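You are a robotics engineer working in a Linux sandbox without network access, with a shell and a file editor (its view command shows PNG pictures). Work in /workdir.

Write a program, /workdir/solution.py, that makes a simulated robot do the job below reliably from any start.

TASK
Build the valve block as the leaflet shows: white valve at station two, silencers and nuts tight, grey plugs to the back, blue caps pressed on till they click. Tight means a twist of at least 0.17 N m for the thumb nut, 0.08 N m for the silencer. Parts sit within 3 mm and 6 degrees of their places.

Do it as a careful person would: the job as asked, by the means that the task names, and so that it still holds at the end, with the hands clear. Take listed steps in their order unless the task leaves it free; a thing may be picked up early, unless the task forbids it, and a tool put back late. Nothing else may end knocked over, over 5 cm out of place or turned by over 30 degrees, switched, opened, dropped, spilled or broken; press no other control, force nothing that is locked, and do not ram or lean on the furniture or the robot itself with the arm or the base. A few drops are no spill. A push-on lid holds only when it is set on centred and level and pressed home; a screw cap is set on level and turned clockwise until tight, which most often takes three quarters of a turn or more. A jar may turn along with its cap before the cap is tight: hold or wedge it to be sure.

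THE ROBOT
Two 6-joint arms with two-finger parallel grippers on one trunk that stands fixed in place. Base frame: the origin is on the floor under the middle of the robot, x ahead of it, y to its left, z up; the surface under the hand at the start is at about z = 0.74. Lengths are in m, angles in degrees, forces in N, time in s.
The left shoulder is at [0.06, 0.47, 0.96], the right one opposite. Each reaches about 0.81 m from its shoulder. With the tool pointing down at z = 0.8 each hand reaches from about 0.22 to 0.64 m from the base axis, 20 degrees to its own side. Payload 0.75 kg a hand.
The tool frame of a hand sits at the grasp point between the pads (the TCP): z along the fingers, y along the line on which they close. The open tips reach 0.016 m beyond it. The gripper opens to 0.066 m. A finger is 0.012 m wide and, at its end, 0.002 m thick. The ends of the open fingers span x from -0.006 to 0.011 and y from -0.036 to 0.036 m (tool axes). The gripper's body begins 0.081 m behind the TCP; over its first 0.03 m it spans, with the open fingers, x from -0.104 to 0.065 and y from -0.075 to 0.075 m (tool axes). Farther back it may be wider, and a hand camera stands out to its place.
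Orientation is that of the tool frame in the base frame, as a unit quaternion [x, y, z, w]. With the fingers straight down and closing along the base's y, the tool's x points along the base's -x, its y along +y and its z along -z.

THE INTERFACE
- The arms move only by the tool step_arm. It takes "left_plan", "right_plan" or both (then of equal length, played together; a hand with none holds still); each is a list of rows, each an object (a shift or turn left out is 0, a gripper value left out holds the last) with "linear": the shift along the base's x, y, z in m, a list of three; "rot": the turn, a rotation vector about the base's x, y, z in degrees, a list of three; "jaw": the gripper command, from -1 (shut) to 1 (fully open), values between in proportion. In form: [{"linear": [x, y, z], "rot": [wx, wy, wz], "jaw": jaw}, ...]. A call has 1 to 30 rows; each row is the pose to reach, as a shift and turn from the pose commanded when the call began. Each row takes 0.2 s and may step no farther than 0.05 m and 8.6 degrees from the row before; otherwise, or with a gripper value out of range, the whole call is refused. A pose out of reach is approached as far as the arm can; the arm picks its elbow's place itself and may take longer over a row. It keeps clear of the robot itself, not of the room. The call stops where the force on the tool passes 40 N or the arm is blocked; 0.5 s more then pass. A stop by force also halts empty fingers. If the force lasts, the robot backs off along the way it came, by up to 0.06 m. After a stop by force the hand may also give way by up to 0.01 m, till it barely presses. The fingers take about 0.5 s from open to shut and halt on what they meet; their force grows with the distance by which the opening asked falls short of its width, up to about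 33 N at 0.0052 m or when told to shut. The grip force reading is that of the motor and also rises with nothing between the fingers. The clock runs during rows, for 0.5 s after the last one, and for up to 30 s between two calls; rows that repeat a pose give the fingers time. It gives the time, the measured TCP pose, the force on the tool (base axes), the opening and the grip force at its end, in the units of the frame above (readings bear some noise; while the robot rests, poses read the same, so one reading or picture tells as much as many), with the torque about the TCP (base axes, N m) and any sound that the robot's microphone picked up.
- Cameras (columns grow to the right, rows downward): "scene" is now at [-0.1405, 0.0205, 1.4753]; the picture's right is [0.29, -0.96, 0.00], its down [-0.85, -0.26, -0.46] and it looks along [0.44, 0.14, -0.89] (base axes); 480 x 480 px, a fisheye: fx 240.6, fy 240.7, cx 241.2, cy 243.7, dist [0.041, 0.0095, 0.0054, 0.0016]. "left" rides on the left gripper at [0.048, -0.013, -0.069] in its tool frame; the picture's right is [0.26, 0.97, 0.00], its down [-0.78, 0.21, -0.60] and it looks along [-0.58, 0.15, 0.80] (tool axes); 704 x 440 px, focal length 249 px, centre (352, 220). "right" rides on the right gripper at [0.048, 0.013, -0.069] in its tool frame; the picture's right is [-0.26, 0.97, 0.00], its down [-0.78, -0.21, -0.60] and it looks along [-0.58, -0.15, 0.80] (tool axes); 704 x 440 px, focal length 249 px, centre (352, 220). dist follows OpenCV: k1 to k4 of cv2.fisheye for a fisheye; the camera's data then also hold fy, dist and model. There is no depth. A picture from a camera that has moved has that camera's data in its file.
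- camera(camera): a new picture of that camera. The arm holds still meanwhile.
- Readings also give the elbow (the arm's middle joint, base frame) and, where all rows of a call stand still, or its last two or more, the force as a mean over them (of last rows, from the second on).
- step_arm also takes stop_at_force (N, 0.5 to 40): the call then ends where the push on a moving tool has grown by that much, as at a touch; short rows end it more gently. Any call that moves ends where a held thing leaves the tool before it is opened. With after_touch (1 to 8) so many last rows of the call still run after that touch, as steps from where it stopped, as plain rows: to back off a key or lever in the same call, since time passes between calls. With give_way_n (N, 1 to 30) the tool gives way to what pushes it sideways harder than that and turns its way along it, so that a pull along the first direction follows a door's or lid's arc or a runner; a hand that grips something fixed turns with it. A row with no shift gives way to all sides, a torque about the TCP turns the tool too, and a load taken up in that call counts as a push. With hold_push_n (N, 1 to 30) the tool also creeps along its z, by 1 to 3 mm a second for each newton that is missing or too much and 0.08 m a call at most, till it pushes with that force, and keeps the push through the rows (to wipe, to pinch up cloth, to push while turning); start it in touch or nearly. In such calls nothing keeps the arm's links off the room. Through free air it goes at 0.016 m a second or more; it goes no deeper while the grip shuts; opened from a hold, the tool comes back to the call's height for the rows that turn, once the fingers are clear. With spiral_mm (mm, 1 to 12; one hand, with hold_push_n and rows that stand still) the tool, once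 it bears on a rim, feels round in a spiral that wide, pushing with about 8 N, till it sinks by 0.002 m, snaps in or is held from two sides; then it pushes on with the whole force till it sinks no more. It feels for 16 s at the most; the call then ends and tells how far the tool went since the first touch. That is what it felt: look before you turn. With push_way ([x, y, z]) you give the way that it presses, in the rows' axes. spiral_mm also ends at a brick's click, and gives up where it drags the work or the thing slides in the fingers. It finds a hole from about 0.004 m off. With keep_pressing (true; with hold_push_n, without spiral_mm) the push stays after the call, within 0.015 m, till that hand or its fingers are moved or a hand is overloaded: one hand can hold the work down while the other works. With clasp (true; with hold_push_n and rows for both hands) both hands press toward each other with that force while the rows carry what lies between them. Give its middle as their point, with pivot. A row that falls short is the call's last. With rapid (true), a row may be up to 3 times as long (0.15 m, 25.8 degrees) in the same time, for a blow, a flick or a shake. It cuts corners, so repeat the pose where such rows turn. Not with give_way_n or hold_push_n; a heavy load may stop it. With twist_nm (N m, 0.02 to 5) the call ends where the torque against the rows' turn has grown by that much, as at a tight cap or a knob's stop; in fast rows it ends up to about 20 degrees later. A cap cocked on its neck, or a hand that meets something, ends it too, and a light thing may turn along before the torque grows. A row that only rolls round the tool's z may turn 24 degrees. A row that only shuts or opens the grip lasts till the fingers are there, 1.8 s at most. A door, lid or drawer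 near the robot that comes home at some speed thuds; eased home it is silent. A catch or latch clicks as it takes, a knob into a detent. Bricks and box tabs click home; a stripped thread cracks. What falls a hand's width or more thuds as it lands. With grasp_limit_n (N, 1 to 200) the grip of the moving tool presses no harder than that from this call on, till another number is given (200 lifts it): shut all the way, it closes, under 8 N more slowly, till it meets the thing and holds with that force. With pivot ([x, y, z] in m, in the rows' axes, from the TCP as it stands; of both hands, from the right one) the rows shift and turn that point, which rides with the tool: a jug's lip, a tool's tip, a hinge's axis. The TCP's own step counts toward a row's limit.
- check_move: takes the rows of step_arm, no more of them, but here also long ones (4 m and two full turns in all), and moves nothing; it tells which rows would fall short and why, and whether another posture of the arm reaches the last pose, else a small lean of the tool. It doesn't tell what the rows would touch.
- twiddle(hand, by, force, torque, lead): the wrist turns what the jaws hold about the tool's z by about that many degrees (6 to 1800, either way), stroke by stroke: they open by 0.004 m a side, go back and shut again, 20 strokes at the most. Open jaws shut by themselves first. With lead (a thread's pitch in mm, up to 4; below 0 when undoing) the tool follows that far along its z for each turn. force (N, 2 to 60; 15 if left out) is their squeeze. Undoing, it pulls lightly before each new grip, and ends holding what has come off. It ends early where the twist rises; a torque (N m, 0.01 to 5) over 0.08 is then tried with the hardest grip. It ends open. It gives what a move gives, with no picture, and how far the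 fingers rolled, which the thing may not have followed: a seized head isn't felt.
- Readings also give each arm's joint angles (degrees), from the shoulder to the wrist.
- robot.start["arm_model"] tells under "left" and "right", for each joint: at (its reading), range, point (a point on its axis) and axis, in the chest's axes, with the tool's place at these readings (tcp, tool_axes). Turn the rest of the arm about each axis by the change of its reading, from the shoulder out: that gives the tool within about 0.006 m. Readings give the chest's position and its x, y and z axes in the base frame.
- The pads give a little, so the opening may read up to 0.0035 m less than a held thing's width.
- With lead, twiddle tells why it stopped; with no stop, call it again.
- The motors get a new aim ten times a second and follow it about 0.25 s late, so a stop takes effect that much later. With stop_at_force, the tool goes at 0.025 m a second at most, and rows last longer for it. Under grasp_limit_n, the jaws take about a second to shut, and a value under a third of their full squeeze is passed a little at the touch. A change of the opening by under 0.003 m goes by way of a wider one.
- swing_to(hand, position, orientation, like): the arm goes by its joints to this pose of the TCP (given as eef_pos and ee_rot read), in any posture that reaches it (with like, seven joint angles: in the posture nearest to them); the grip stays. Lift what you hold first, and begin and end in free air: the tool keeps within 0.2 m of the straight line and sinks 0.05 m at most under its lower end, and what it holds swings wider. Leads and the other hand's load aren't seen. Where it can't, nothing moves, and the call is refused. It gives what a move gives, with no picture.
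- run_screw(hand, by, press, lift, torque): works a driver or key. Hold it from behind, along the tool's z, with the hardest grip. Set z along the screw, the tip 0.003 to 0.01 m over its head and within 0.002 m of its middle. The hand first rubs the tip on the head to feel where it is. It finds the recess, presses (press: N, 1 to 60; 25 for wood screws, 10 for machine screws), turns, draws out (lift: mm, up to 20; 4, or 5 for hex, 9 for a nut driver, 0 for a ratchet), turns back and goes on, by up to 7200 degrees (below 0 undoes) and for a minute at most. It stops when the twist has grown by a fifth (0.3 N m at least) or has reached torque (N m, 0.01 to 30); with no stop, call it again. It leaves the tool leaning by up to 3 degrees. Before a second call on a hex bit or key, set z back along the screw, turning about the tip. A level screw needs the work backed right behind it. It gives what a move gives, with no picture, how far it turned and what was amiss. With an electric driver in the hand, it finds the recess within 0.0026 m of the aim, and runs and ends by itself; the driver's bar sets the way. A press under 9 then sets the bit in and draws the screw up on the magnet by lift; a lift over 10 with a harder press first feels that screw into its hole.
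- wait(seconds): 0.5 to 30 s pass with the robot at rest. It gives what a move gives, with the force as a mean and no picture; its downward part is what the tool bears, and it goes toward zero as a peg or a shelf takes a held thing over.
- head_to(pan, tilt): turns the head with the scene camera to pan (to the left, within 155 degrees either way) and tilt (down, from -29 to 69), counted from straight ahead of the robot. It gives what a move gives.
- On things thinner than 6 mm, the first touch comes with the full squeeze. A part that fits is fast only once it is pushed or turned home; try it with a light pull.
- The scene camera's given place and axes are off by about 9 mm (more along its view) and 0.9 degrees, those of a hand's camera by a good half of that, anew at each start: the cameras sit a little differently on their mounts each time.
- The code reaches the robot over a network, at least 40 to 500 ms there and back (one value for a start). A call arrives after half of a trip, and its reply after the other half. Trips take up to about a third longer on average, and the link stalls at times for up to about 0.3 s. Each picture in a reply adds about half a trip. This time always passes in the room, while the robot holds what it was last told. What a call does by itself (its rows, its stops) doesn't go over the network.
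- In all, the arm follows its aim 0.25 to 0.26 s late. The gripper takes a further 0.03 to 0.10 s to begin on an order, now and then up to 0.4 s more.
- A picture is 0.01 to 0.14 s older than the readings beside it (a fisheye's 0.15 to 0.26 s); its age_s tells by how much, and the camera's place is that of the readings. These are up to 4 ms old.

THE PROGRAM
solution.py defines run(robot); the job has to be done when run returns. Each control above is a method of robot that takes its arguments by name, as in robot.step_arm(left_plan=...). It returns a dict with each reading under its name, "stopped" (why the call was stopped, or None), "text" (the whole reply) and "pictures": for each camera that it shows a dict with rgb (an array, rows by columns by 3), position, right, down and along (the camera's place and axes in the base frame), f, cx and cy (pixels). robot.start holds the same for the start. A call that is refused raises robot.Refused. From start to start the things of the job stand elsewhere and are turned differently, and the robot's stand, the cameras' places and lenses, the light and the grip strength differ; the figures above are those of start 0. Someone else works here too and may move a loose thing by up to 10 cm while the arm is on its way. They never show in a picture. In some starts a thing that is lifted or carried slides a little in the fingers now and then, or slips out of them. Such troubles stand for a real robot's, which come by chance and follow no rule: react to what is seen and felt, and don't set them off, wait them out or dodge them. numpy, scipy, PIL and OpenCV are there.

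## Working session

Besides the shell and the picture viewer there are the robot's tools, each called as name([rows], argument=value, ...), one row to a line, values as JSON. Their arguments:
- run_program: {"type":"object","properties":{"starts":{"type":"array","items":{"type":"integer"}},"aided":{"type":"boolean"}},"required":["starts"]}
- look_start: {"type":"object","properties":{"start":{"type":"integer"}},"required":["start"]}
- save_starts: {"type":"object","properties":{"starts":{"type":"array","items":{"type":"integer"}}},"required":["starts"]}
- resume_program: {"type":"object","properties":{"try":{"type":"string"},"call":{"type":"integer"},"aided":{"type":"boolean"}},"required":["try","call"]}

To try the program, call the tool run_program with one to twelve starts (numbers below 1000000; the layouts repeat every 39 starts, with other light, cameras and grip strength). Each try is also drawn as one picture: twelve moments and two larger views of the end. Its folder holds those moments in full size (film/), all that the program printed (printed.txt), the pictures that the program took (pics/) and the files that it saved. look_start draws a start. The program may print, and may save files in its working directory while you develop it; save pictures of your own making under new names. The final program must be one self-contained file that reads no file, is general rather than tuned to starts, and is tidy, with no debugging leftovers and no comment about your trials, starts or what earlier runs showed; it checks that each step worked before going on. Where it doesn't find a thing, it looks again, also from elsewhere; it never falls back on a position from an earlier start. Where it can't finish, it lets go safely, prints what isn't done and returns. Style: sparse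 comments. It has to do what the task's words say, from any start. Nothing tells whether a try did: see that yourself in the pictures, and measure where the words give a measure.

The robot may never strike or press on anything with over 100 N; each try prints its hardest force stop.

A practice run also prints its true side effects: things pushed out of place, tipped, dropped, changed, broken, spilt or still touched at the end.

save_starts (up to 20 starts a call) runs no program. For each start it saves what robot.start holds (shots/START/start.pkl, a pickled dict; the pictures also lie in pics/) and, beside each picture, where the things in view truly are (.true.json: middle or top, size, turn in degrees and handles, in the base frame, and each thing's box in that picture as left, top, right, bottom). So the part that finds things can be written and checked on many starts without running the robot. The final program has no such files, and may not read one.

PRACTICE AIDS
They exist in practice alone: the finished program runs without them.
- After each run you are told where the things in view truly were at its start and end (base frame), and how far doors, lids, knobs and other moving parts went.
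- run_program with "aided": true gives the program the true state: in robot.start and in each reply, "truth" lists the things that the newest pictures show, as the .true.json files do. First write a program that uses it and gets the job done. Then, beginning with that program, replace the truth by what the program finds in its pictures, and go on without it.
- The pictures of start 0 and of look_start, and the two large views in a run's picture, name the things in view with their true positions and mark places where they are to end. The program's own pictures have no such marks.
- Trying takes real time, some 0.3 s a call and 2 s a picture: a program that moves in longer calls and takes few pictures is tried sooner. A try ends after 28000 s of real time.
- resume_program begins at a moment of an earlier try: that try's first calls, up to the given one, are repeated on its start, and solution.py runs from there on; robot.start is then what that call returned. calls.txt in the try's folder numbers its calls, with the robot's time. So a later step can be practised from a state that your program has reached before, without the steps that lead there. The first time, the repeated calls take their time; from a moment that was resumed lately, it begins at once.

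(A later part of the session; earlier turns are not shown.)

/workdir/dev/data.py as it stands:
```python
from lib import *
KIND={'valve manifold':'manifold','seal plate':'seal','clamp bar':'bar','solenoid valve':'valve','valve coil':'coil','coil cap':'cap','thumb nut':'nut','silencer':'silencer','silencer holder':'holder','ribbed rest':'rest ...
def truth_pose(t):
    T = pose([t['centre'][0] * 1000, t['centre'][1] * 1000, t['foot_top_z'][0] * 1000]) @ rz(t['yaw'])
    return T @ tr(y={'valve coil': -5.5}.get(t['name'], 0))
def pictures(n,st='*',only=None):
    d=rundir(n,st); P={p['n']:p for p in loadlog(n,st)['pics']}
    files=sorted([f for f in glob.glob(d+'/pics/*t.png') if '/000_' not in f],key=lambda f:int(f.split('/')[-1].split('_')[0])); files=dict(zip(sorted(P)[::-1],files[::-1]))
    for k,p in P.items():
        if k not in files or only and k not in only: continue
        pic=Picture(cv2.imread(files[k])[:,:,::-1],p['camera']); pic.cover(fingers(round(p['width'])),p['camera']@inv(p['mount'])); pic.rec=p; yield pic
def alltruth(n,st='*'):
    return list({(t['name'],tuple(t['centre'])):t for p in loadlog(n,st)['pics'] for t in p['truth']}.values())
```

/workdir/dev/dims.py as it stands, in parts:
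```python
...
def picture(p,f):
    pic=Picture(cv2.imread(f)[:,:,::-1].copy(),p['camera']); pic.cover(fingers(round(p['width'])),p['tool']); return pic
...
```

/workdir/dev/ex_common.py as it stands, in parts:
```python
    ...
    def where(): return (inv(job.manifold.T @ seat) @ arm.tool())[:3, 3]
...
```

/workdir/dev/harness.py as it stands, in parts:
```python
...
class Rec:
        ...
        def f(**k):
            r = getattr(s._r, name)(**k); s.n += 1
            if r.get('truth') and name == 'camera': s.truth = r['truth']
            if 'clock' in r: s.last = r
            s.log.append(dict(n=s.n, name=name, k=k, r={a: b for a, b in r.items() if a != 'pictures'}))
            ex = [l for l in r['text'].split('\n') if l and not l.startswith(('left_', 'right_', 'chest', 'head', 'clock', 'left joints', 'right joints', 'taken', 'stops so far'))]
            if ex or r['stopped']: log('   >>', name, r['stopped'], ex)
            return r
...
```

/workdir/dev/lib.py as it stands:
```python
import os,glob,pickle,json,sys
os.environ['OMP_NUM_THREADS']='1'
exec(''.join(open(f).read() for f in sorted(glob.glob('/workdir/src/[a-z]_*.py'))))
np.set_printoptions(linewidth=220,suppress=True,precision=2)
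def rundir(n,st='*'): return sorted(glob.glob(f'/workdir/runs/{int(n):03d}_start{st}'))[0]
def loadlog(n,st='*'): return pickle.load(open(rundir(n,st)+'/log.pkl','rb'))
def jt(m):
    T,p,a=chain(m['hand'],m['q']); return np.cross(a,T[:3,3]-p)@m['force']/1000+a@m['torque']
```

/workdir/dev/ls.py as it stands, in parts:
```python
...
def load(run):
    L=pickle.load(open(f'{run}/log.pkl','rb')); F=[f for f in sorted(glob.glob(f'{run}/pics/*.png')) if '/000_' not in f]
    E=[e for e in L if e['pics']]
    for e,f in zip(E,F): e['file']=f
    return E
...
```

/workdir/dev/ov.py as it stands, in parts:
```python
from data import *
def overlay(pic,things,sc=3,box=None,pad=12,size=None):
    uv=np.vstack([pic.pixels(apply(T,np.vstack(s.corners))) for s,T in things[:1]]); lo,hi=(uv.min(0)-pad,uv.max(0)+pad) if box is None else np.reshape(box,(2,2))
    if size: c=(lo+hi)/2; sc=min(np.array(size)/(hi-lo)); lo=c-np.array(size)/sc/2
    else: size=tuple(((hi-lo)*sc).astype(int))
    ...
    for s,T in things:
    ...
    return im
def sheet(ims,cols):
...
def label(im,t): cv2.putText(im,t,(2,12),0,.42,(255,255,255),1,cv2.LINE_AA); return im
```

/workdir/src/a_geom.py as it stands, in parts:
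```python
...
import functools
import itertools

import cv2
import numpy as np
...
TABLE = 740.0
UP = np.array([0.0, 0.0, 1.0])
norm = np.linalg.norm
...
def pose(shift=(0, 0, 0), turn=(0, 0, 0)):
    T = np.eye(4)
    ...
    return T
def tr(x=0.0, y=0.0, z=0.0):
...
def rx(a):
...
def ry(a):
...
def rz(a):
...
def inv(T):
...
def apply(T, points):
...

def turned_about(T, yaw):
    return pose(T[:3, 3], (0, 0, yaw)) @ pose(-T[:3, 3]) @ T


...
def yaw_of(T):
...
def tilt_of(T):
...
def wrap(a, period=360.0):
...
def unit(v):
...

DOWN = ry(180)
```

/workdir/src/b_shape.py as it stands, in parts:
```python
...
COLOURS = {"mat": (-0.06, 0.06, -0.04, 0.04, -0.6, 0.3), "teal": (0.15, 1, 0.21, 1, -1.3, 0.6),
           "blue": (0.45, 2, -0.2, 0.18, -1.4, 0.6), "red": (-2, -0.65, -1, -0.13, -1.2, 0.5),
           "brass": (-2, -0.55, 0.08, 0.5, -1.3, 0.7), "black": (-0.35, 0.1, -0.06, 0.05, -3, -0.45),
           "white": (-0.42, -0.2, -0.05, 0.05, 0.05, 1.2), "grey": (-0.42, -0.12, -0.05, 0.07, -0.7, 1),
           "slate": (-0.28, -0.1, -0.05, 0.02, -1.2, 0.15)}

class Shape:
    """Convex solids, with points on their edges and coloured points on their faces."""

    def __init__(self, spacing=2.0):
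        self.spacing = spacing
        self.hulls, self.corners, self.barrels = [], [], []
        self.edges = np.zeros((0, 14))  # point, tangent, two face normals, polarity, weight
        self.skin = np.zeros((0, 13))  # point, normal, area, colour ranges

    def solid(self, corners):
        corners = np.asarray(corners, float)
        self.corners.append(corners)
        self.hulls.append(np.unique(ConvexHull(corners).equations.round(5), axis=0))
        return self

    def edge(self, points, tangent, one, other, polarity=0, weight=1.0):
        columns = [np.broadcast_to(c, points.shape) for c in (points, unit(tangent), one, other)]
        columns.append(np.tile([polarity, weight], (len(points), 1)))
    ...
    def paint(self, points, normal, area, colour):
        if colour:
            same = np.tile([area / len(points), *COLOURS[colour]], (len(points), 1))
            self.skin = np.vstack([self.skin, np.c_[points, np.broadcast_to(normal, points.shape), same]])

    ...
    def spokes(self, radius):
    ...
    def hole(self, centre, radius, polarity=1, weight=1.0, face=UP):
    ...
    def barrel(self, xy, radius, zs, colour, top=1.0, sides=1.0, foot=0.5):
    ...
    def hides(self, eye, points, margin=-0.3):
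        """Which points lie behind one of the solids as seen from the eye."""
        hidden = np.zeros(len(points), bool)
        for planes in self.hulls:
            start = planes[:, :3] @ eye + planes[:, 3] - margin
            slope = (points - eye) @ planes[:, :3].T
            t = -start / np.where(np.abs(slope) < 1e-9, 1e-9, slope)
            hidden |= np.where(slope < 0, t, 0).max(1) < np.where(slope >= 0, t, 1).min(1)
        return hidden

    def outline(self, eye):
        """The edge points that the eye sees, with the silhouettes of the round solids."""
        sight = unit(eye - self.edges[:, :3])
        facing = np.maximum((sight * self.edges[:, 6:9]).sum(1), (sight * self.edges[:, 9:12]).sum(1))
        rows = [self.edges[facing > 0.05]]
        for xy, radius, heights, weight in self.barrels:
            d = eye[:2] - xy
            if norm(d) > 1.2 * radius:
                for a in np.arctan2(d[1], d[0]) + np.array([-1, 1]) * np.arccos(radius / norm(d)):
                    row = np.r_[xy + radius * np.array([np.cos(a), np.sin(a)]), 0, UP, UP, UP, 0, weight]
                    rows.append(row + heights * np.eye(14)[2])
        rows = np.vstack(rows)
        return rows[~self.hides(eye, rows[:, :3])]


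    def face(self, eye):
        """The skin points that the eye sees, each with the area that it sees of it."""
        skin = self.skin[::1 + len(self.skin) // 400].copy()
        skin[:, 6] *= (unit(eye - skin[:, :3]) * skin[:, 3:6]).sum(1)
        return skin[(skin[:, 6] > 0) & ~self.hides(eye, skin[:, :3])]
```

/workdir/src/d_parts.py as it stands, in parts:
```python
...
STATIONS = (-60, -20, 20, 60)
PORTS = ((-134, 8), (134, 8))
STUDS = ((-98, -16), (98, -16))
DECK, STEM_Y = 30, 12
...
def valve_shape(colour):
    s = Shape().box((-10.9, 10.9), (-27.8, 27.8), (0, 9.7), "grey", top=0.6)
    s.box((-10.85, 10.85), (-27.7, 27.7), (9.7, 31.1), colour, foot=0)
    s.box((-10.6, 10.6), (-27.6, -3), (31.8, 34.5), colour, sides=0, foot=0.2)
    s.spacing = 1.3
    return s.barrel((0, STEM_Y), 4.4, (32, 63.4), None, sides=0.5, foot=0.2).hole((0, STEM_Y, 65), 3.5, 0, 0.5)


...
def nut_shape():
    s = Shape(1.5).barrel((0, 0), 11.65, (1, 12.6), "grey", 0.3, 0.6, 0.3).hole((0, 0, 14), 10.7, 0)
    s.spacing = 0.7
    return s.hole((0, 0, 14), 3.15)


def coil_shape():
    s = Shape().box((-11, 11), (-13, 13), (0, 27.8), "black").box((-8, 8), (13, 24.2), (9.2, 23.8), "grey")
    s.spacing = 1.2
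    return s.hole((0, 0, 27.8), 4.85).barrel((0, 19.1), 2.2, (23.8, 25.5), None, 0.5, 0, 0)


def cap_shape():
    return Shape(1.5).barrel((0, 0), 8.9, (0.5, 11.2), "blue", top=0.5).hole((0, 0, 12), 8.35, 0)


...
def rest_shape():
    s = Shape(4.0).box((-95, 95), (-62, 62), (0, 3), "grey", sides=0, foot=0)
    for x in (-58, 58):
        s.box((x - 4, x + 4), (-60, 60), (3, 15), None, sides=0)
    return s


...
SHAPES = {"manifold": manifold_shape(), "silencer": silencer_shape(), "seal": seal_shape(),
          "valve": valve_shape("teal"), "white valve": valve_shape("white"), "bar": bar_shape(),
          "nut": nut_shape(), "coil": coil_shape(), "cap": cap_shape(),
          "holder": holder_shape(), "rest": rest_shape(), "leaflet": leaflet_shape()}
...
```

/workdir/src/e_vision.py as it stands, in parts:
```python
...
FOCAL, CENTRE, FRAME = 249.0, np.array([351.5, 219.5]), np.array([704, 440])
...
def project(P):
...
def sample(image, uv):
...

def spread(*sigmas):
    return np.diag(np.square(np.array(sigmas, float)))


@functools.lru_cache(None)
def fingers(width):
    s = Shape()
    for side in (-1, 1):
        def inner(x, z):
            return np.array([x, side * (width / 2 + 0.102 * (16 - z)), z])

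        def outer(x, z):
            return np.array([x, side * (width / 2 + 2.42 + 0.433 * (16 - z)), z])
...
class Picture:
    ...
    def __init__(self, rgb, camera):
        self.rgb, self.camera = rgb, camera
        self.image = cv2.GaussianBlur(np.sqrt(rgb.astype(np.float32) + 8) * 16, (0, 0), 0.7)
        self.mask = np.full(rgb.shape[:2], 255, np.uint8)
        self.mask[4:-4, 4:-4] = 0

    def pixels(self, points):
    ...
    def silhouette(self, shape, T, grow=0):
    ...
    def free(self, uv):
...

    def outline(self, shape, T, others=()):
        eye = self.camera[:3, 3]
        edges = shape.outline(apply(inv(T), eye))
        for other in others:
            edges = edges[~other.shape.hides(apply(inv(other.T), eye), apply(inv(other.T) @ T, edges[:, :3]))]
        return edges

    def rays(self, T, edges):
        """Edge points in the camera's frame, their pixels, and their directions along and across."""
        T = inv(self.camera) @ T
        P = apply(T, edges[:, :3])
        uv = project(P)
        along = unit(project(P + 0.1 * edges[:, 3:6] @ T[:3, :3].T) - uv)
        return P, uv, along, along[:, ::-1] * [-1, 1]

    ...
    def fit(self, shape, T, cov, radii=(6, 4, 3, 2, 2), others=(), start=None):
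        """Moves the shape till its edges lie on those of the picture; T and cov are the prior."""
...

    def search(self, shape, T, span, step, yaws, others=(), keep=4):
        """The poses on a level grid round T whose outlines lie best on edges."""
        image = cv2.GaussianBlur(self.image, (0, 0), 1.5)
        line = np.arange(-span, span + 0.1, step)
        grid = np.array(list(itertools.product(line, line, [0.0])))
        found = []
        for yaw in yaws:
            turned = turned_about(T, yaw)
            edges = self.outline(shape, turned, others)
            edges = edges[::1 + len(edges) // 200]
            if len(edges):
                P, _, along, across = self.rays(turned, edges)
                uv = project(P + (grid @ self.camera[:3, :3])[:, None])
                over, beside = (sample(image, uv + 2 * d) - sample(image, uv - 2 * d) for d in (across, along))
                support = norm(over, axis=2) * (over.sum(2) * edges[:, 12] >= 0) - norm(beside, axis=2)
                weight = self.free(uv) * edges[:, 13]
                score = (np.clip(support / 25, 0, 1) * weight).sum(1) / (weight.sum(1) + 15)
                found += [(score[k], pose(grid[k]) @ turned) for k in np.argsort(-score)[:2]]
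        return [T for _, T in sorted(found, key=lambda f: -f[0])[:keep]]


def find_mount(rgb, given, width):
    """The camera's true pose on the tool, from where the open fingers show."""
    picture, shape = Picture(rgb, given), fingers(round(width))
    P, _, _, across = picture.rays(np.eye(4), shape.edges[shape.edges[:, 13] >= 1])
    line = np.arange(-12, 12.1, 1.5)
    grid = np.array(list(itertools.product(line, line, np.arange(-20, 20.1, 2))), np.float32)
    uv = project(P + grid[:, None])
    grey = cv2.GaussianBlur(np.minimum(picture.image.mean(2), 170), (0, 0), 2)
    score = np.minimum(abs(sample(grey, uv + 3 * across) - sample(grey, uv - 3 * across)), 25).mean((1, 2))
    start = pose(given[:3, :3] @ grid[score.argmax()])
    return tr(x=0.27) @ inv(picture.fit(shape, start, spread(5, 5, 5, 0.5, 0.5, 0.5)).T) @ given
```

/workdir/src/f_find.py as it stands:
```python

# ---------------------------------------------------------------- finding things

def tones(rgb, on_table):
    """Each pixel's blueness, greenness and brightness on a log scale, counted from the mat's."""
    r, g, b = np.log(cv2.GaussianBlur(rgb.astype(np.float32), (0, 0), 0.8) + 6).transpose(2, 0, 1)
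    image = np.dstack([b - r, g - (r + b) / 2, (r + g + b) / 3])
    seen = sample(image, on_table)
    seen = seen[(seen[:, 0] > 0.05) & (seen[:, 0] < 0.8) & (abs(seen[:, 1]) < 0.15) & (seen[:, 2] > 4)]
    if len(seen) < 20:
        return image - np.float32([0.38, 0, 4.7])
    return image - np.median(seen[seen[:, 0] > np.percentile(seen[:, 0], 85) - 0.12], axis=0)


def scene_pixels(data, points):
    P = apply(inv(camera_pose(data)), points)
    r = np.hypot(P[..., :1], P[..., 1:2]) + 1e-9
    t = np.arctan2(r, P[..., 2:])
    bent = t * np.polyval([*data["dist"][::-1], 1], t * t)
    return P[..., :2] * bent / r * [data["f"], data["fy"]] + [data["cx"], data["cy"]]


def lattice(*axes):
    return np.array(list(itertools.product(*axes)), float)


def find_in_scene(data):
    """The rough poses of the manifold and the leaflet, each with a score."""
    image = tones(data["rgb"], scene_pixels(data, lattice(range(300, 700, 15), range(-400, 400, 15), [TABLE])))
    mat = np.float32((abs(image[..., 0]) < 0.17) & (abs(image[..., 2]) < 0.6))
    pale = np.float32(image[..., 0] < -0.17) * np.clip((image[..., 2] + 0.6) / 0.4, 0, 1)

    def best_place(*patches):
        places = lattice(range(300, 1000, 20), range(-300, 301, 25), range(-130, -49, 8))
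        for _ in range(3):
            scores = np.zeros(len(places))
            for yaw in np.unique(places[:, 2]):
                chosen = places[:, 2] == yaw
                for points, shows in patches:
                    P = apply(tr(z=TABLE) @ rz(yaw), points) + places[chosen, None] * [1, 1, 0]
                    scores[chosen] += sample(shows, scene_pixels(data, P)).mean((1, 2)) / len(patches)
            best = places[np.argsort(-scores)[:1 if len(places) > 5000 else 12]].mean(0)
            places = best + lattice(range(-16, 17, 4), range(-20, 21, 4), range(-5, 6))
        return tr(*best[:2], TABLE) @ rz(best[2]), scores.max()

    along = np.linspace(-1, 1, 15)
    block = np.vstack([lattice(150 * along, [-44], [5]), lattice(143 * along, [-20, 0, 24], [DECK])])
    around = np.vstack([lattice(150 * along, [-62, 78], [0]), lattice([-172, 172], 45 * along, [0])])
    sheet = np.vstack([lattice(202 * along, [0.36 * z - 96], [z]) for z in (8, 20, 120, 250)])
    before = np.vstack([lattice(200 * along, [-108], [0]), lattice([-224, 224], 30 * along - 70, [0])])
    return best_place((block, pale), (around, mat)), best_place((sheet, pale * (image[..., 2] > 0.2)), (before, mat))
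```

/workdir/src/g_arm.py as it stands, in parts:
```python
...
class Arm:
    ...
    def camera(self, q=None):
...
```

View /tmp/a.png

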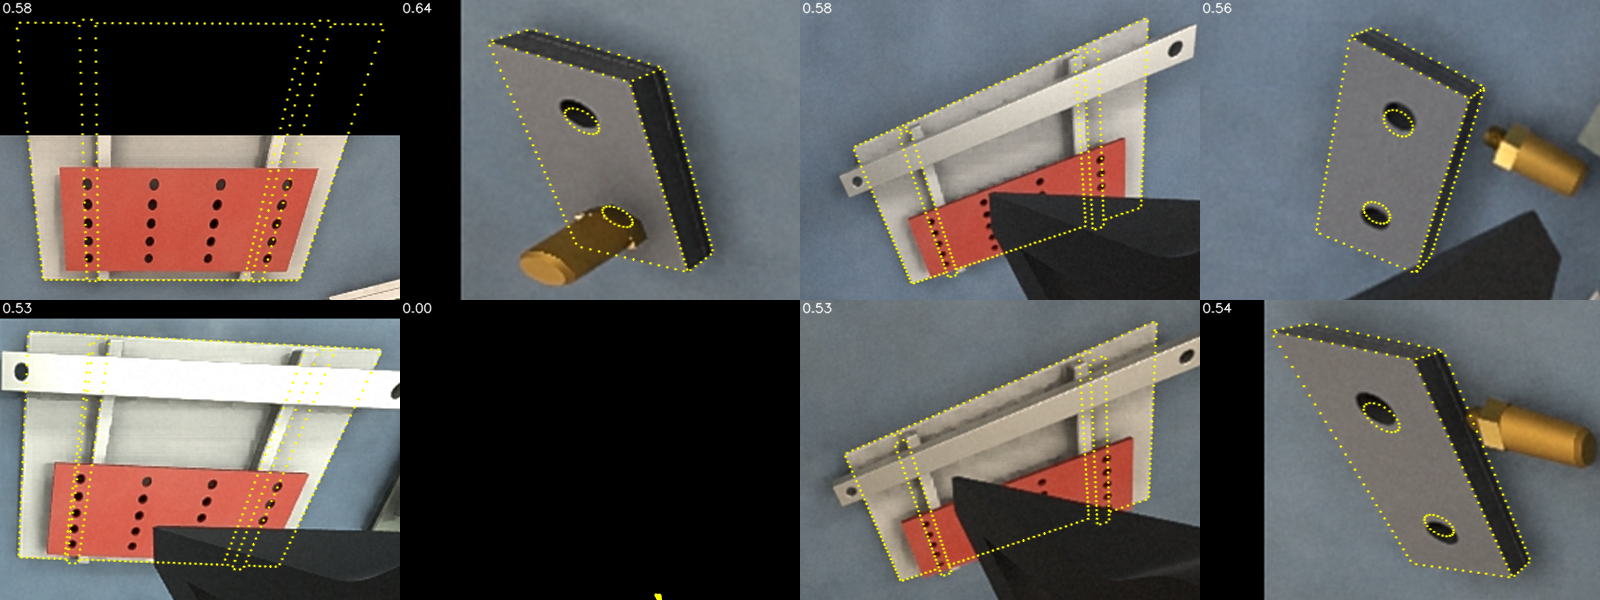

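```bash
cd /workdir; sed -i 's/for x in (-58, 58)/for x in (-50, 50)/; s/14), 5)/14), 6.2)/g' src/d_parts.py; sed -i 's/"white": (-0.42/"white": (-0.5/; s/"grey": (-0.42/"grey": (-0.5/' src/b_shape.py
python - <<'E'
s=open('src/f_find.py').read()
a=s.index('def tones('); b=s.index('def scene_pixels'); tones=s[a:b]; s=s[:a]+s[b:]
a=s.index('def lattice('); b=s.index('def find_in_scene'); lat=s[a:b]; s=s[:a]+s[b:]
s+='''

def blobs(picture, colour, known):
    """The middle and the size of each patch of that colour on the table."""
    mat = cv2.morphologyEx(picture.showing("mat"), cv2.MORPH_OPEN, np.ones((11, 11), np.uint8))
    if not mat.any():
        return []
    patches = picture.showing(colour) & cv2.fillConvexPoly(mat, cv2.convexHull(cv2.findNonZero(mat)), 255)
    for thing in known:
        patches &= ~picture.silhouette(thing.shape, thing.T, 1)
    _, _, stats, centres = cv2.connectedComponentsWithStats(cv2.morphologyEx(patches, cv2.MORPH_OPEN, np.ones((3, 3), np.uint8)))
    return zip(centres[1:], stats[1:, cv2.CC_STAT_AREA])


def best_match(picture, kind, starts, cov, others, radii=(4, 3, 2, 2)):
    """The best sighting that comes of fitting from each of the starts."""
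    shape = SHAPES[kind]
    fits = [picture.fit(shape, T, about(inv(T) @ pose(apply(T, shape.middle)), cov), radii, others) for T in starts]
    return max((Thing(kind, f.T, f.quality * picture.likeness(shape, f.T, others)) for f in fits),
               key=lambda t: t.score, default=Thing(kind, np.eye(4)))


def sightings(picture, kind, known):
    """Things of that kind in the picture, however they lie."""
    shape, eye = SHAPES[kind], picture.camera[:3, 3]
    for centre, area in blobs(picture, KINDS[kind].colour, known):
        ray = picture.camera[:3, :3] @ np.r_[(centre - CENTRE) / FOCAL, 1]
        starts = []
        for rest, level in itertools.product(KINDS[kind].rests, KINDS[kind].levels):
            depth = (TABLE + level + apply(rest, shape.middle)[2] - eye[2]) / ray[2]
            if 0 < depth * norm(ray) < 480:
                T = tr(*(eye + depth * ray)[:2], TABLE + level) @ rest
                if 0.12 < area / (1 + np.count_nonzero(picture.silhouette(shape, T))) < 3:
                    span, step = 3 + shape.radius / 3, max(1.5, depth / 130)
                    starts += picture.search(shape, T, span, step, headings(kind, rest, min(15, 400 / shape.radius)), known, 2)
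        if starts:
            yield best_match(picture, kind, starts, spread(3, 3, 2, 0.5, 0.5, 8), known)
'''
open('src/f_find.py','w').write(s)
s=open('src/a_geom.py').read()
s=s.replace('DOWN = ry(180)',lat+'''def spread(*sigmas):
    return np.diag(np.square(np.array(sigmas, float)))


def about(frame, cov):
    """The covariance of a shift and turn in the given frame, as seen from the frame outside it."""
    R = frame[:3, :3]
    A = np.block([[R, np.radians(np.cross(frame[:3, 3], R.T).T)], [0 * R, R]])
    return A @ cov @ A.T


DOWN = ry(180)''')
s=s.replace('''def turned_about(T, yaw):
    return pose(T[:3, 3], (0, 0, yaw)) @ pose(-T[:3, 3]) @ T
''','''def yawed(point, yaw):
    return pose(point, (0, 0, yaw)) @ pose(-np.asarray(point))
''')
open('src/a_geom.py','w').write(s)

s=open('src/b_shape.py').read()
s=s.replace('''        self.hulls.append(np.unique(ConvexHull(corners).equations.round(5), axis=0))
''','''        self.hulls.append(np.unique(ConvexHull(corners).equations.round(5), axis=0))
        self.points = np.vstack(self.corners)
        self.middle = (self.points.min(0) + self.points.max(0)) / 2
        self.radius = norm(self.points - self.middle, axis=1).max()
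''')
open('src/b_shape.py','w').write(s)

s=open('src/e_vision.py').read()
a=s.index('def spread('); b=s.index('@functools.lru_cache(None)\ndef fingers'); s=s[:a]+tones+s[b:]
a=s.index('    def outline(self, shape, T, others=()):'); b=s.index('    def rays(')
s=s[:a]+'''    @functools.cached_property
    def tones(self):
        uv = lattice(range(8, FRAME[0], 16), range(8, FRAME[1], 16))
        return tones(self.rgb, uv[self.free(uv)])

    def showing(self, colour):
        return cv2.inRange(self.tones, np.float32(COLOURS[colour][::2]), np.float32(COLOURS[colour][1::2])) & ~self.mask

    def unhidden(self, rows, T, others):
        eye = self.camera[:3, 3]
        for other in others:
            points = apply(T, rows[:, :3])
            if (norm(np.cross(unit(points - eye), other.middle() - eye), axis=1) < other.shape.radius).any():
                rows = rows[~other.shape.hides(apply(inv(other.T), eye), apply(inv(other.T), points))]
        return rows

    def outline(self, shape, T, others=()):
        return self.unhidden(shape.outline(apply(inv(T), self.camera[:3, 3])), T, others)

    def likeness(self, shape, T, others, shifts=np.zeros(3)):
        """How much of the shape has its own colours; what is out of sight counts against it."""
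        whole = shape.face(apply(inv(T), self.camera[:3, 3]))
        skin = self.unhidden(whole, T, others)
        if not len(skin):
            return 0 * shifts[..., 0]
        uv = self.pixels(apply(T, skin[:, :3]) + shifts[..., None, :])
        seen, weight = sample(self.tones, uv), self.free(uv) * skin[:, 6]
        off = np.maximum(skin[:, 7::2] - seen, seen - skin[:, 8::2]) / (0.06, 0.04, 0.2)
        return (np.clip(1 - off.max(-1), 0, 1) * weight).sum(-1) / (0.7 * weight.sum(-1) + 0.3 * whole[:, 6].sum())

'''+s[b:]
a=s.index('    def search('); b=s.index('def find_mount')
s=s[:a]+'''    def search(self, shape, T, span, step, yaws, others=(), keep=4):
        """The poses on a level grid round T that match the picture's edges and colours best."""
        line = step * np.arange(-round(span / step), round(span / step) + 1)
        grid, found = lattice(line, line, [0]), []
        for yaw in yaws:
            turned = yawed(apply(T, shape.middle), yaw) @ T
            edges = self.outline(shape, turned, others)
            edges = edges[::1 + len(edges) // 200]
            if len(edges):
                P, _, along, across = self.rays(turned, edges)
                uv = project(P + (grid @ self.camera[:3, :3])[:, None])
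                over, beside = (sample(self.soft, uv + 2 * d) - sample(self.soft, uv - 2 * d) for d in (across, along))
                support = norm(over, axis=2) * (over.sum(2) * edges[:, 12] >= 0) - norm(beside, axis=2)
                weight = self.free(uv) * edges[:, 13]
                score = (np.clip(support / 25, 0, 1) * weight).sum(1) / (weight.sum(1) + 15)
                score *= 0.2 + self.likeness(shape, turned, others, grid)
                found += [(score[k], pose(grid[k]) @ turned) for k in np.argsort(-score)[:2]]
        return [T for _, T in sorted(found, key=lambda f: -f[0])[:keep]]


'''+s[b:]
s=s.replace('''        self.mask = np.full(rgb''','''        self.soft = cv2.GaussianBlur(self.image, (0, 0), 1.5)
        self.mask = np.full(rgb''')
open('src/e_vision.py','w').write(s)

s=open('src/d_parts.py').read()
s=s.replace('''    return s.hole((0, 0, 27.8), 4.85).barrel(''','''    s.hole((0, 0, 27.8), 4.85).hole((0, 0, 0), 4.85, face=-UP)
    return s.barrel(''')
s=s.replace('''    return Shape(1.5).barrel((0, 0), 8.9, (0.5, 11.2), "blue", top=0.5).hole((0, 0, 12), 8.35, 0)''','''    s = Shape(1.5).barrel((0, 0), 8.9, (0.5, 11.2), "blue", top=0.5).hole((0, 0, 12), 8.35, 0)
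    s.paint(np.array([[0, 0, 12.0]]), UP, 100, "blue")
    return s.hole((0, 0, 0), 4.5, face=-UP)''')
a=s.index('ROUND = ')
s=s[:a]+'''

class Kind:
    """How a kind of thing is told, how it can lie, where it is pinched and how it goes on."""

    def __init__(self, name, colour, period, turns=(), pinches=(), lead_in=0, levels=(0,)):
        self.colour, self.period, self.pinches, self.lead_in, self.levels = colour, period, pinches, lead_in, levels
        shape = SHAPES[name]
        self.rests = [tr(*-apply(R, shape.middle)[:2], -apply(R, shape.points)[:, 2].min()) @ R for R in turns]
        self.rests.insert(0, tr(*-shape.middle[:2]))


# A pinch is the point between the pads, the tool's yaw, the width there and a cost.
VALVE = 360, (ry(90), ry(-90), rx(90), rx(-90)), (((0, -4, 24), 90, 22, 0), ((0, 0, 22), 0, 56, 3)), 7
KINDS = {name: Kind(name, *data) for name, data in {
    "seal": ("red", 180, (), [((0, 0, 0), 0, 56, 0)], 10, (0, 15)),
    "rest": ("grey", 180),
    "bar": ("grey", 180, (), [((0, 0, 5), 0, 16, 0)], 22),
    "valve": ("teal", *VALVE),
    "white valve": ("white", *VALVE),
    "silencer": ("brass", 0, (rx(92), rx(180)), [((0, 0, 27), 0, 16, 0)], 7),
    "cap": ("blue", 0, (rx(90), rx(180)), [((0, 0, 6), 0, 18, 0)], 7),
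    "holder": ("slate", 180),
    "coil": ("black", 360, (ry(90), ry(-90), rx(90), rx(-90), rx(180)), (((0, 0, 16), 90, 22, 0), ((0, 5.5, 16), 0, 37, 3)), 35),
    "nut": ("grey", 0, [rx(90)], [((0, 0, 7), 0, 24, 0)], 12)}.items()}

# The leaflet's steps: each part and its seat in the manifold's frame.
STEPS = ([("silencer", tr(*xy, 23)) for xy in PORTS]
         + [("seal", tr(z=DECK))]
         + [("white valve" if x == STATIONS[1] else "valve", tr(x, 0, 34)) for x in STATIONS]
         + [("bar", tr(0, -16, 69))]
         + [("nut", tr(*xy, 79)) for xy in STUDS]
         + [("coil", tr(x, STEM_Y, 64)) for x in STATIONS]
         + [("cap", tr(x, STEM_Y, 92)) for x in STATIONS])
COUNTS = collections.Counter([kind for kind, _ in STEPS] + ["rest", "holder"])


def headings(kind, rest, step):
    """Yaws at about that step, without those that look alike."""
    period = KINDS[kind].period if abs(rest[2, 2]) > 0.9 else 360
    return np.linspace(0, period, max(1, round(period / step)), endpoint=False)


class Thing:
    def __init__(self, kind, T, score=0.0):
        self.kind, self.shape, self.T, self.score = kind, SHAPES[kind], T, score
        self.seat = None

    def middle(self):
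        return apply(self.T, self.shape.middle)
'''
open('src/d_parts.py','w').write(s)
E
cd dev; cat > det.py <<'E'
from ov import *
import time
run=int(sys.argv[1]); R=[]
for st in sys.argv[2:]:
    TT=alltruth(run,st); pics=list(pictures(run,st)); last=pics[-1].rec['things']; known=[Thing(k,T) for k,T,*_ in last if k in('manifold','leaflet')]
    m=[t for t in TT if 'manifold' in t['name']][0]; M=truth_pose(m)
    if abs(wrap(yaw_of(known[0].T)-m['yaw']))>90: known[0].T=known[0].T@rz(180)
    C=known[0].T@inv(M); t0=time.time()
    for pic in pics:
        kn=list(known)
        for k in KINDS:
            if k in('rest','bar'): continue
            for s in list(sightings(pic,k,kn)):
                c=[t for t in TT if KIND[t['name']]==k.split()[-1]]; d=[norm(apply(C,np.array(t['centre'])*1000)-s.middle()) for t in c]; e=999;a=0
                if c:
                    t=c[np.argmin(d)]; e=min(d); a=abs(t['tilt']-tilt_of(s.T))
                    if KINDS[k].period and t['tilt']<5: a=max(a,abs(wrap(yaw_of(s.T)-t['yaw'],KINDS[k].period)))
                R.append((st,pic.rec['n'],k,s.score,e,a,norm(s.middle()-pic.camera[:3,3]),label(overlay(pic,[(s.shape,s.T)],size=(160,130)),'%s/%d %s %.2f'%(st,pic.rec['n'],k[:6],s.score)),s.middle()))
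                if s.score>.4: kn.append(s)
    print(st,time.time()-t0)
pickle.dump(R,open('/tmp/det_%s.pkl'%sys.argv[2],'wb'))
E
cat > det2.py <<'E'
from ov import *
R=sum((pickle.load(open(f,'rb')) for f in glob.glob('/tmp/det_*.pkl')),[])
for k in KINDS:
    r=[x for x in R if x[2]==k]; g=[x for x in r if x[4]<20 and x[5]<15]
    if g: print('%-12s'%k,len(g),np.percentile([x[3] for x in g],[5,25,50,95]),'err',np.percentile([x[4] for x in g],[50,95]),'wrong pose',np.sort([x[3] for x in r if x[4]<20 and x[5]>=15])[::-1][:6],'false',np.sort([x[3] for x in r if x[4]>=20])[::-1][:6])
bad=sorted([x for x in R if x[4]>=20 or x[5]>=15],key=lambda x:-x[3]); sheet([x[7] for x in bad[:40]],10)
E
(python det.py 27 17 7 21 & python det.py 27 23 38 3; wait); python det2.py
```

```text
Still running in the background as job /tmp/bash_jobs.1000/9e7c3322387a (pid 4514).
```

View /tmp/a.png

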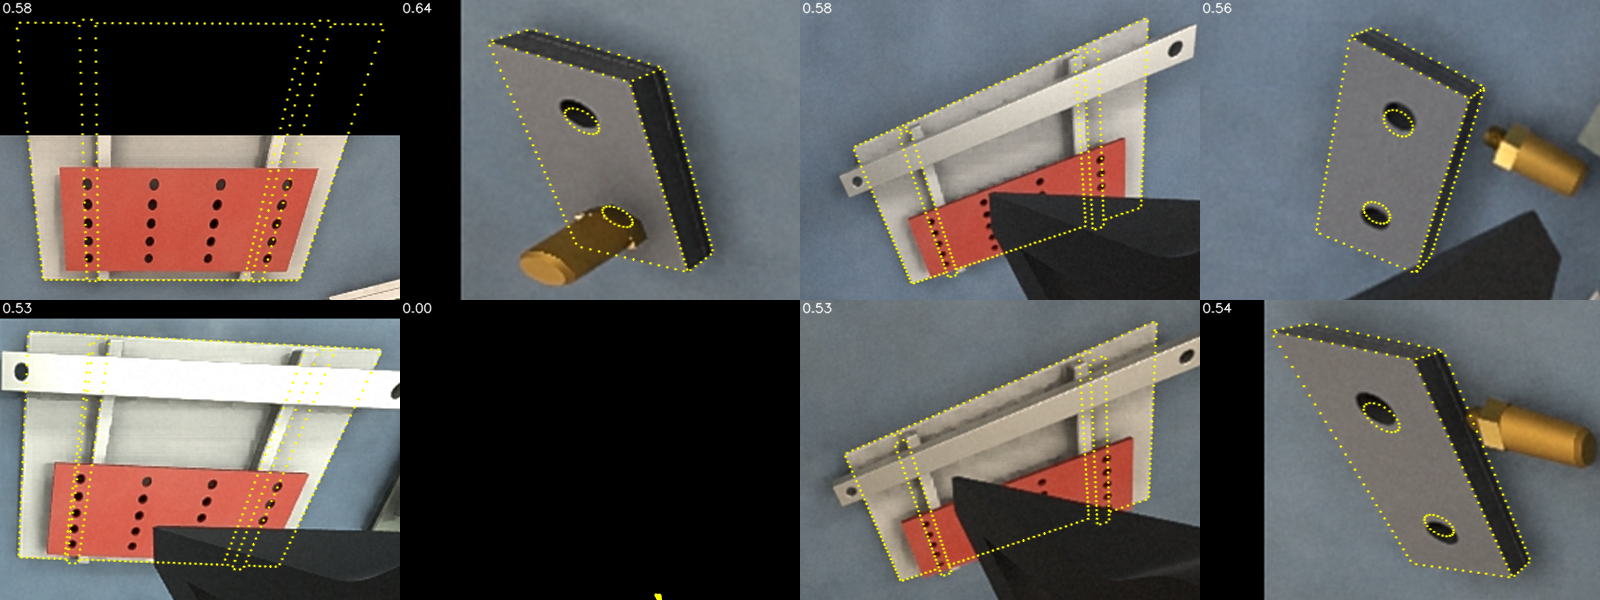

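```bash
cat /tmp/bash_jobs.1000/9e7c3322387a/stdout; kill -- -$(cat /tmp/bash_jobs.1000/9e7c3322387a/pid); cd /workdir/dev; cat > /tmp/d.py <<'E'
from ov import *
import cProfile,pstats,time
pics=list(pictures(27,23,[14,34,38])); known=[Thing(k,T) for k,T,*_ in pics[-1].rec['things']]
def f():
  for pic in pics:
    kn=list(known)
    for k in KINDS:
        if k in('rest','bar'): continue
        t=time.time(); s=list(sightings(pic,k,kn)); kn+=[x for x in s if x.score>.4]; print(k,round(time.time()-t,1),np.array([x.score for x in s]))
cProfile.run('f()','/tmp/p'); pstats.Stats('/tmp/p').sort_stats('tottime').print_stats(10)
E
python - < /tmp/d.py | cut -c1-150
```

```text
seal 0.0 []
valve 2.5 [0.53]
white valve 0.0 []
silencer 0.2 [0.7]
cap 0.5 [0.83 0.89 0.89 0.8 ]
holder 0.8 [0.04 0.7 ]
coil 5.4 [0.67 0.5  0.85 0.15]
nut 0.7 [0.12 0.49 0.34]
seal 1.4 [0.93]
valve 0.0 []
white valve 8.5 [0.18 0.04 0.36 0.11]
silencer 0.6 [0.59 0.72]
cap 0.7 [0.84 0.93 0.86 0.83]
holder 1.3 [0.57 0.14 0.14]
coil 1.4 [0.16]
nut 0.3 [0.6  0.48]
seal 5.4 [0.21 0.22]
valve 0.0 []
white valve 4.3 [0.23 0.25]
silencer 0.3 [0.17]
cap 0.0 []
holder 0.0 []
coil 2.3 [0.2 0.2]
nut 0.1 [0.25]
Wed Dec 23 02:52:42 2026    /tmp/p

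         5394025 function calls (5385801 primitive calls) in 36.743 seconds

   Ordered by: internal time
   List reduced from 263 to 10 due to restriction <10>

   ncalls  tottime  percall  cumtime  percall filename:lineno(function)
   239456   10.020    0.000   10.020    0.000 {method 'reduce' of 'numpy.ufunc' objects}
    21282    5.044    0.000    5.044    0.000 {remap}
    15728    3.479    0.000    3.479    0.000 <string>:431(project)
     3004    2.701    0.001   12.131    0.004 <string>:518(likeness)
      124    2.411    0.019   33.627    0.271 <string>:573(search)
    10398    1.637    0.000    2.799    0.000 <string>:193(hides)
    89799    1.483    0.000    1.512    0.000 <string>:54(apply)
     8268    1.212    0.000    5.955    0.001 <string>:584(<genexpr>)
```

```bash
cd /workdir; python - <<'E'
s=open('src/b_shape.py').read()
s=s.replace('''np.zeros((0, 13))  # point, normal, area, colour ranges''','''np.zeros((0, 8))  # point, normal, area, colour''')
s=s.replace('*COLOURS[colour]]','list(COLOURS).index(colour)]')
a=s.index('    def outline(self, eye):')
s=s.replace('''    def outline(self, eye):''','''    def outline(self, eye, most=9999):''').replace('''        rows = np.vstack(rows)
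        return rows[~''','''        rows = thinned(np.vstack(rows), most)
        return rows[~''')
s=s[:s.index('    def face(')]+'''    def face(self, eye, most):
        """The skin points that the eye sees, each with the area that it sees of it."""
        skin = thinned(self.skin, 4 * most)
        skin[:, 6] *= (unit(eye - skin[:, :3]) * skin[:, 3:6]).sum(1)
        skin = skin[skin[:, 6] > 0]
        return skin[~self.hides(eye, skin[:, :3])]
'''
s=s.replace('''            start = planes[:, :3] @ eye + planes[:, 3] - margin
            slope = (points - eye) @ planes[:, :3].T
''','''            start = (planes[:, :3] @ eye + planes[:, 3] - margin)[:, None]
            slope = planes[:, :3] @ (points - eye).T
''').replace('''np.where(slope < 0, t, 0).max(1) < np.where(slope >= 0, t, 1).min(1)''','''np.where(slope < 0, t, 0).max(0) < np.where(slope >= 0, t, 1).min(0)''')
s=s.replace('''class Shape:''','''def thinned(rows, most):
    return rows[np.arange(len(rows)) * 0.618034 % 1 * len(rows) < most]


class Shape:''')
open('src/b_shape.py','w').write(s)
s=open('src/e_vision.py').read()
a=s.index('    @functools.cached_property'); b=s.index('    def unhidden')
s=s[:a]+'''    @functools.cached_property
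    def colours(self):
        """For each colour, how well each pixel matches it."""
        uv = lattice(range(8, FRAME[0], 16), range(8, FRAME[1], 16))
        channels = cv2.split(tones(self.rgb, uv[self.free(uv)]))
        offs = ([np.maximum(low - c, c - high) / soft for c, low, high, soft in zip(channels, ends[::2], ends[1::2], (0.06, 0.04, 0.2))]
                for ends in COLOURS.values())
        return [np.clip(1 - np.max(off, axis=0), 0, 1) for off in offs]

    @functools.cached_property
    def grain(self):
        """The strength of the edge at each pixel, times the cosine and sine of twice its direction."""
        soft = cv2.GaussianBlur(self.image, (0, 0), 1.5)
        x, y = cv2.Sobel(soft, -1, 1, 0), cv2.Sobel(soft, -1, 0, 1)
        c, s = (x * x - y * y).sum(2), (2 * x * y).sum(2)
        size = np.hypot(c, s) + 1
        return np.dstack([c, s]) * (np.minimum(np.sqrt(size) / 55, 1) / size)[..., None]

    def showing(self, colour):
        return np.uint8(255 * (self.colours[list(COLOURS).index(colour)] > 0.9)) & ~self.mask

'''+s[b:]
a=s.index('    def outline(self, shape, T, others=()):'); b=s.index('    def rays(')
s=s[:a]+'''    def outline(self, shape, T, others=(), most=9999):
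        return self.unhidden(shape.outline(apply(inv(T), self.camera[:3, 3]), most), T, others)

    def likeness(self, shape, T, others=(), shifts=np.zeros(3), most=200):
        """How much of the shape has its own colours; what is out of sight counts against it."""
        whole = shape.face(apply(inv(T), self.camera[:3, 3]), most)
        skin, match, area = self.unhidden(whole, T, others), 0, 1e-6
        for colour in np.unique(skin[:, 7]).astype(int):
            rows = skin[skin[:, 7] == colour]
            uv = project(apply(inv(self.camera) @ T, rows[:, :3]) + (shifts @ self.camera[:3, :3])[..., None, :])
            free = self.free(uv)
            match, area = match + sample(self.colours[colour], uv)[..., 0] * free @ rows[:, 6], area + free @ rows[:, 6]
        return match / (0.7 * area + 0.3 * whole[:, 6].sum())

'''+s[b:]
a=s.index('            edges = self.outline(shape, turned, others)\n'); b=s.index('                found += [(score')
s=s[:a]+'''            edges = self.outline(shape, turned, others, 50 + 1.5 * shape.radius)
            if len(edges):
                P, _, _, across = self.rays(turned, edges)
                uv = project(P + (grid @ self.camera[:3, :3])[:, None])
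                (x, y), grain, free = across.T, sample(self.grain, uv), self.free(uv)
                support = np.maximum(grain[..., 0] * (x * x - y * y) + grain[..., 1] * 2 * x * y, 0)
                score = support * free @ edges[:, 13] / (free @ edges[:, 13] + 0.1 * edges[:, 13].sum())
                score *= 0.2 + self.likeness(shape, turned, others, grid, 40)
'''+s[b:]
s=s.replace('''        self.soft = cv2.GaussianBlur(self.image, (0, 0), 1.5)
''','')
open('src/e_vision.py','w').write(s)
s=open('src/f_find.py').read()
s=s[:s.index('def sightings')]+'''def sightings(picture, kind, known):
    """Things of that kind in the picture, however they lie."""
    shape, eye = SHAPES[kind], picture.camera[:3, 3]
    for centre, area in blobs(picture, KINDS[kind].colour, known):
        ray = picture.camera[:3, :3] @ np.r_[(centre - CENTRE) / FOCAL, 1]
        best = Thing(kind, np.eye(4))
        for rest, level in itertools.product(KINDS[kind].rests, KINDS[kind].levels):
            depth = (TABLE + level + apply(rest, shape.middle)[2] - eye[2]) / ray[2]
            T = tr(*(eye + depth * ray)[:2], TABLE + level) @ rest
            if best.score < 0.75 and 0 < depth * norm(ray) < 480 and 0.2 < area / (1 + picture.silhouette(shape, T).sum() / 255) < 2.5:
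                span, yaws = 2 + shape.radius / 4, headings(kind, rest, min(18, 500 / shape.radius))
                starts = picture.search(shape, T, span, max(span / 6, depth / 120), yaws, known, 3)
                best = max(best, best_match(picture, kind, starts, spread(3, 3, 2, 0.5, 0.5, 8), known), key=lambda t: t.score)
        if best.score > 0:
            yield best
'''
open('src/f_find.py','w').write(s)
E
cd dev; python - < /tmp/d.py | cut -c1-150
```

```text
seal 0.1 []
valve 0.8 [0.54]
white valve 0.0 []
silencer 0.1 [0.7]
cap 0.1 [0.82 0.87 0.86 0.76]
holder 0.1 [0.7]
coil 1.3 [0.67 0.85 0.11]
nut 0.4 [0.08 0.48 0.36]
seal 0.2 [0.92]
valve 0.0 []
white valve 1.1 [0.17 0.35]
silencer 0.2 [0.58 0.73]
cap 0.1 [0.83 0.93 0.87 0.87]
holder 0.1 [0.56]
coil 0.4 [0.13]
nut 0.2 [0.6  0.48]
seal 0.5 [0.17 0.16]
valve 0.0 []
white valve 0.6 [0.23]
silencer 0.0 []
cap 0.0 []
holder 0.0 []
coil 0.3 [0.18]
nut 0.1 [0.36]
Wed Dec 23 02:53:10 2026    /tmp/p

         3152414 function calls (3145222 primitive calls) in 6.871 seconds

   Ordered by: internal time
   List reduced from 265 to 10 due to restriction <10>

   ncalls  tottime  percall  cumtime  percall filename:lineno(function)
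   116763    0.700    0.000    0.700    0.000 {method 'reduce' of 'numpy.ufunc' objects}
     5836    0.532    0.000    0.653    0.000 <string>:197(hides)
    11419    0.507    0.000    0.507    0.000 <string>:436(project)
     9914    0.451    0.000    0.451    0.000 {remap}
       79    0.403    0.005    4.270    0.054 <string>:590(search)
      868    0.319    0.000    0.806    0.001 <string>:554(nearest_edges)
     1678    0.233    0.000    1.948    0.001 <string>:535(likeness)
    52022    0.207    0.000    0.221    0.000 <string>:54(apply)
```

```bash
cd /workdir/dev; sed -i 's/^os.environ.*/os.environ["OMP_NUM_THREADS"]=os.environ["OPENBLAS_NUM_THREADS"]="1"/' lib.py; echo 'cv2.setNumThreads(1)' >> lib.py; rm -f /tmp/det_*; (python det.py 27 17 7 21 & python det.py 27 23 38 3; wait); python det2.py
```

```text
17 37.67462682723999
7 39.91036677360535
21 35.610382080078125
23 46.09632396697998
38 32.62724781036377
3 34.5247015953064
seal         25 [0.26 0.7  0.85 0.97] err [ 3.75 18.76] wrong pose [] false [0.42 0.29 0.28 0.27 0.26 0.24]
valve        66 [0.37 0.46 0.52 0.67] err [4.31 7.72] wrong pose [0.25 0.11] false [0.33 0.28 0.26 0.24 0.2 ]
white valve  46 [0.37 0.49 0.57 0.68] err [4.02 8.31] wrong pose [0.27] false [0.57 0.5  0.48 0.42 0.41 0.41]
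silencer     41 [0.43 0.59 0.64 0.8 ] err [ 3.43 10.81] wrong pose [0.69 0.63 0.24] false []
cap          110 [0.51 0.76 0.8  0.91] err [2.24 7.49] wrong pose [0.73 0.64 0.62 0.6  0.6  0.55] false []
holder       26 [0.35 0.52 0.54 0.68] err [3.89 6.25] wrong pose [] false [0.34 0.25 0.22 0.22 0.19 0.19]
coil         75 [0.52 0.69 0.77 0.87] err [3.17 7.91] wrong pose [0.66 0.62 0.61 0.59 0.49 0.48] false [0.33 0.29 0.28 0.27 0.26 0.26]
nut          59 [0.33 0.43 0.48 0.69] err [3.42 6.94] wrong pose [0.55 0.46 0.36 0.29] false [0.62 0.62 0.57 0.52 0.48 0.47]
```

View /tmp/a.png

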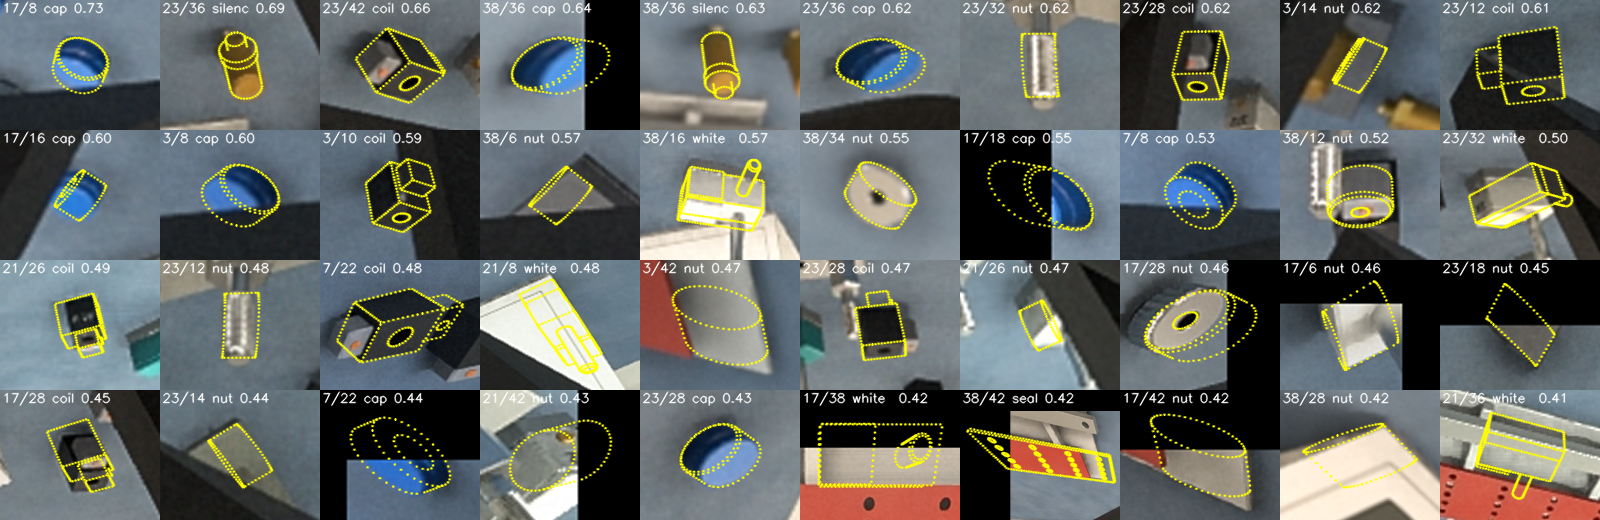

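```bash
cd /workdir; python - <<'E'
s=open('src/f_find.py').read()
a=s.index('def best_match'); b=s.index('def sightings')
s=s[:a]+'''def rated(picture, kind, fit, others):
    """A sighting, scored by its edges, its colours and how it stands out from its surroundings."""
    shape = SHAPES[kind]
    ring = picture.silhouette(shape, fit.T, 5) & ~picture.silhouette(shape, fit.T, 2)
    alike = np.count_nonzero(ring & picture.showing(KINDS[kind].colour)) / (1 + np.count_nonzero(ring))
    score = fit.quality * picture.likeness(shape, fit.T, others) * (1 - 0.7 * alike)
    return Thing(kind, fit.T, score * (1 if tilt_of(fit.T) < 45 else 0.88))


def best_match(picture, kind, starts, cov, others, radii=(4, 3, 2, 2)):
    """The best sighting that comes of fitting from each of the starts."""
    shape = SHAPES[kind]
    fits = [picture.fit(shape, T, about(inv(T) @ pose(apply(T, shape.middle)), cov), radii, others) for T in starts]
    return max((rated(picture, kind, fit, others) for fit in fits), key=SCORE, default=Thing(kind, np.eye(4)))


'''+s[b:]
s=s.replace('key=lambda t: t.score','key=SCORE').replace('yaws, known, 3)','yaws, known, 4)').replace('2 + shape.radius / 4','3 + shape.radius / 4')
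s=s.replace('finding things\n','finding things\n\nSCORE = operator.attrgetter("score")\n\n',1)
open('src/f_find.py','w').write(s)
s=open('src/a_geom.py').read(); open('src/a_geom.py','w').write(s.replace('import itertools\n','import itertools\nimport operator\n'))
s=open('src/e_vision.py').read()
s=s.replace('''found += [(score[k], pose(grid[k]) @ turned) for k in np.argsort(-score)[:2]]''','''found.append((score.max(), pose(grid[score.argmax()]) @ turned))''').replace('score *= 0.2 + self.likeness(shape, turned, others, grid, 40)','score *= 0.05 + self.likeness(shape, turned, others, grid, 40) ** 2')
open('src/e_vision.py','w').write(s)
s=open('src/d_parts.py').read()
s=s.replace('''(1, 12.6), "grey", 0.3, 0.6, 0.3).hole((0, 0, 14), 10.7, 0)
    s.spacing = 0.7
    return s.hole((0, 0, 14), 3.15)''','''(1, 12.6), None, 0.3, 0.6, 0.3).hole((0, 0, 14), 10.7, 0)
    s.paint(np.vstack([r * s.spokes(r) + 14 * UP for r in (6, 8.5)]), UP, 330, "grey")
    s.spacing = 0.7
    return s.hole((0, 0, 14), 3.15)''')
s=s.replace('''(0, 9.7), "grey", top=0.6)''','''(0, 9.7), None, top=0.6)''')
open('src/d_parts.py','w').write(s)
E
cd dev; (python det.py 27 17 7 21 & python det.py 27 23 38 3; wait); python det2.py
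```

```text
17 40.229008436203
7 36.22007346153259
21 38.65044045448303
23 48.815311670303345
38 38.272923707962036
3 36.72782039642334
seal         25 [0.25 0.76 0.88 0.97] err [ 3.54 14.6 ] wrong pose [] false [0.51 0.24 0.23 0.21 0.19 0.18]
valve        67 [0.37 0.47 0.54 0.71] err [4.2  7.36] wrong pose [] false [0.42 0.33 0.28 0.22 0.22 0.18]
white valve  47 [0.33 0.48 0.58 0.67] err [4.11 7.78] wrong pose [0.15] false [0.44 0.42 0.4  0.38 0.38 0.36]
silencer     43 [0.43 0.54 0.63 0.76] err [ 3.31 10.93] wrong pose [0.24] false []
cap          115 [0.46 0.74 0.79 0.91] err [2.26 7.6 ] wrong pose [0.57 0.54 0.48 0.47 0.16] false []
holder       26 [0.3  0.51 0.54 0.68] err [4.09 7.24] wrong pose [] false [0.29 0.23 0.2  0.18 0.17 0.16]
coil         78 [0.51 0.66 0.73 0.85] err [3.07 7.59] wrong pose [0.54 0.51 0.51 0.47 0.47 0.4 ] false [0.38 0.28 0.23 0.23 0.2  0.19]
nut          63 [0.49 0.61 0.66 0.79] err [3.21 7.44] wrong pose [] false [0.44 0.42 0.42 0.39 0.38 0.36]
```

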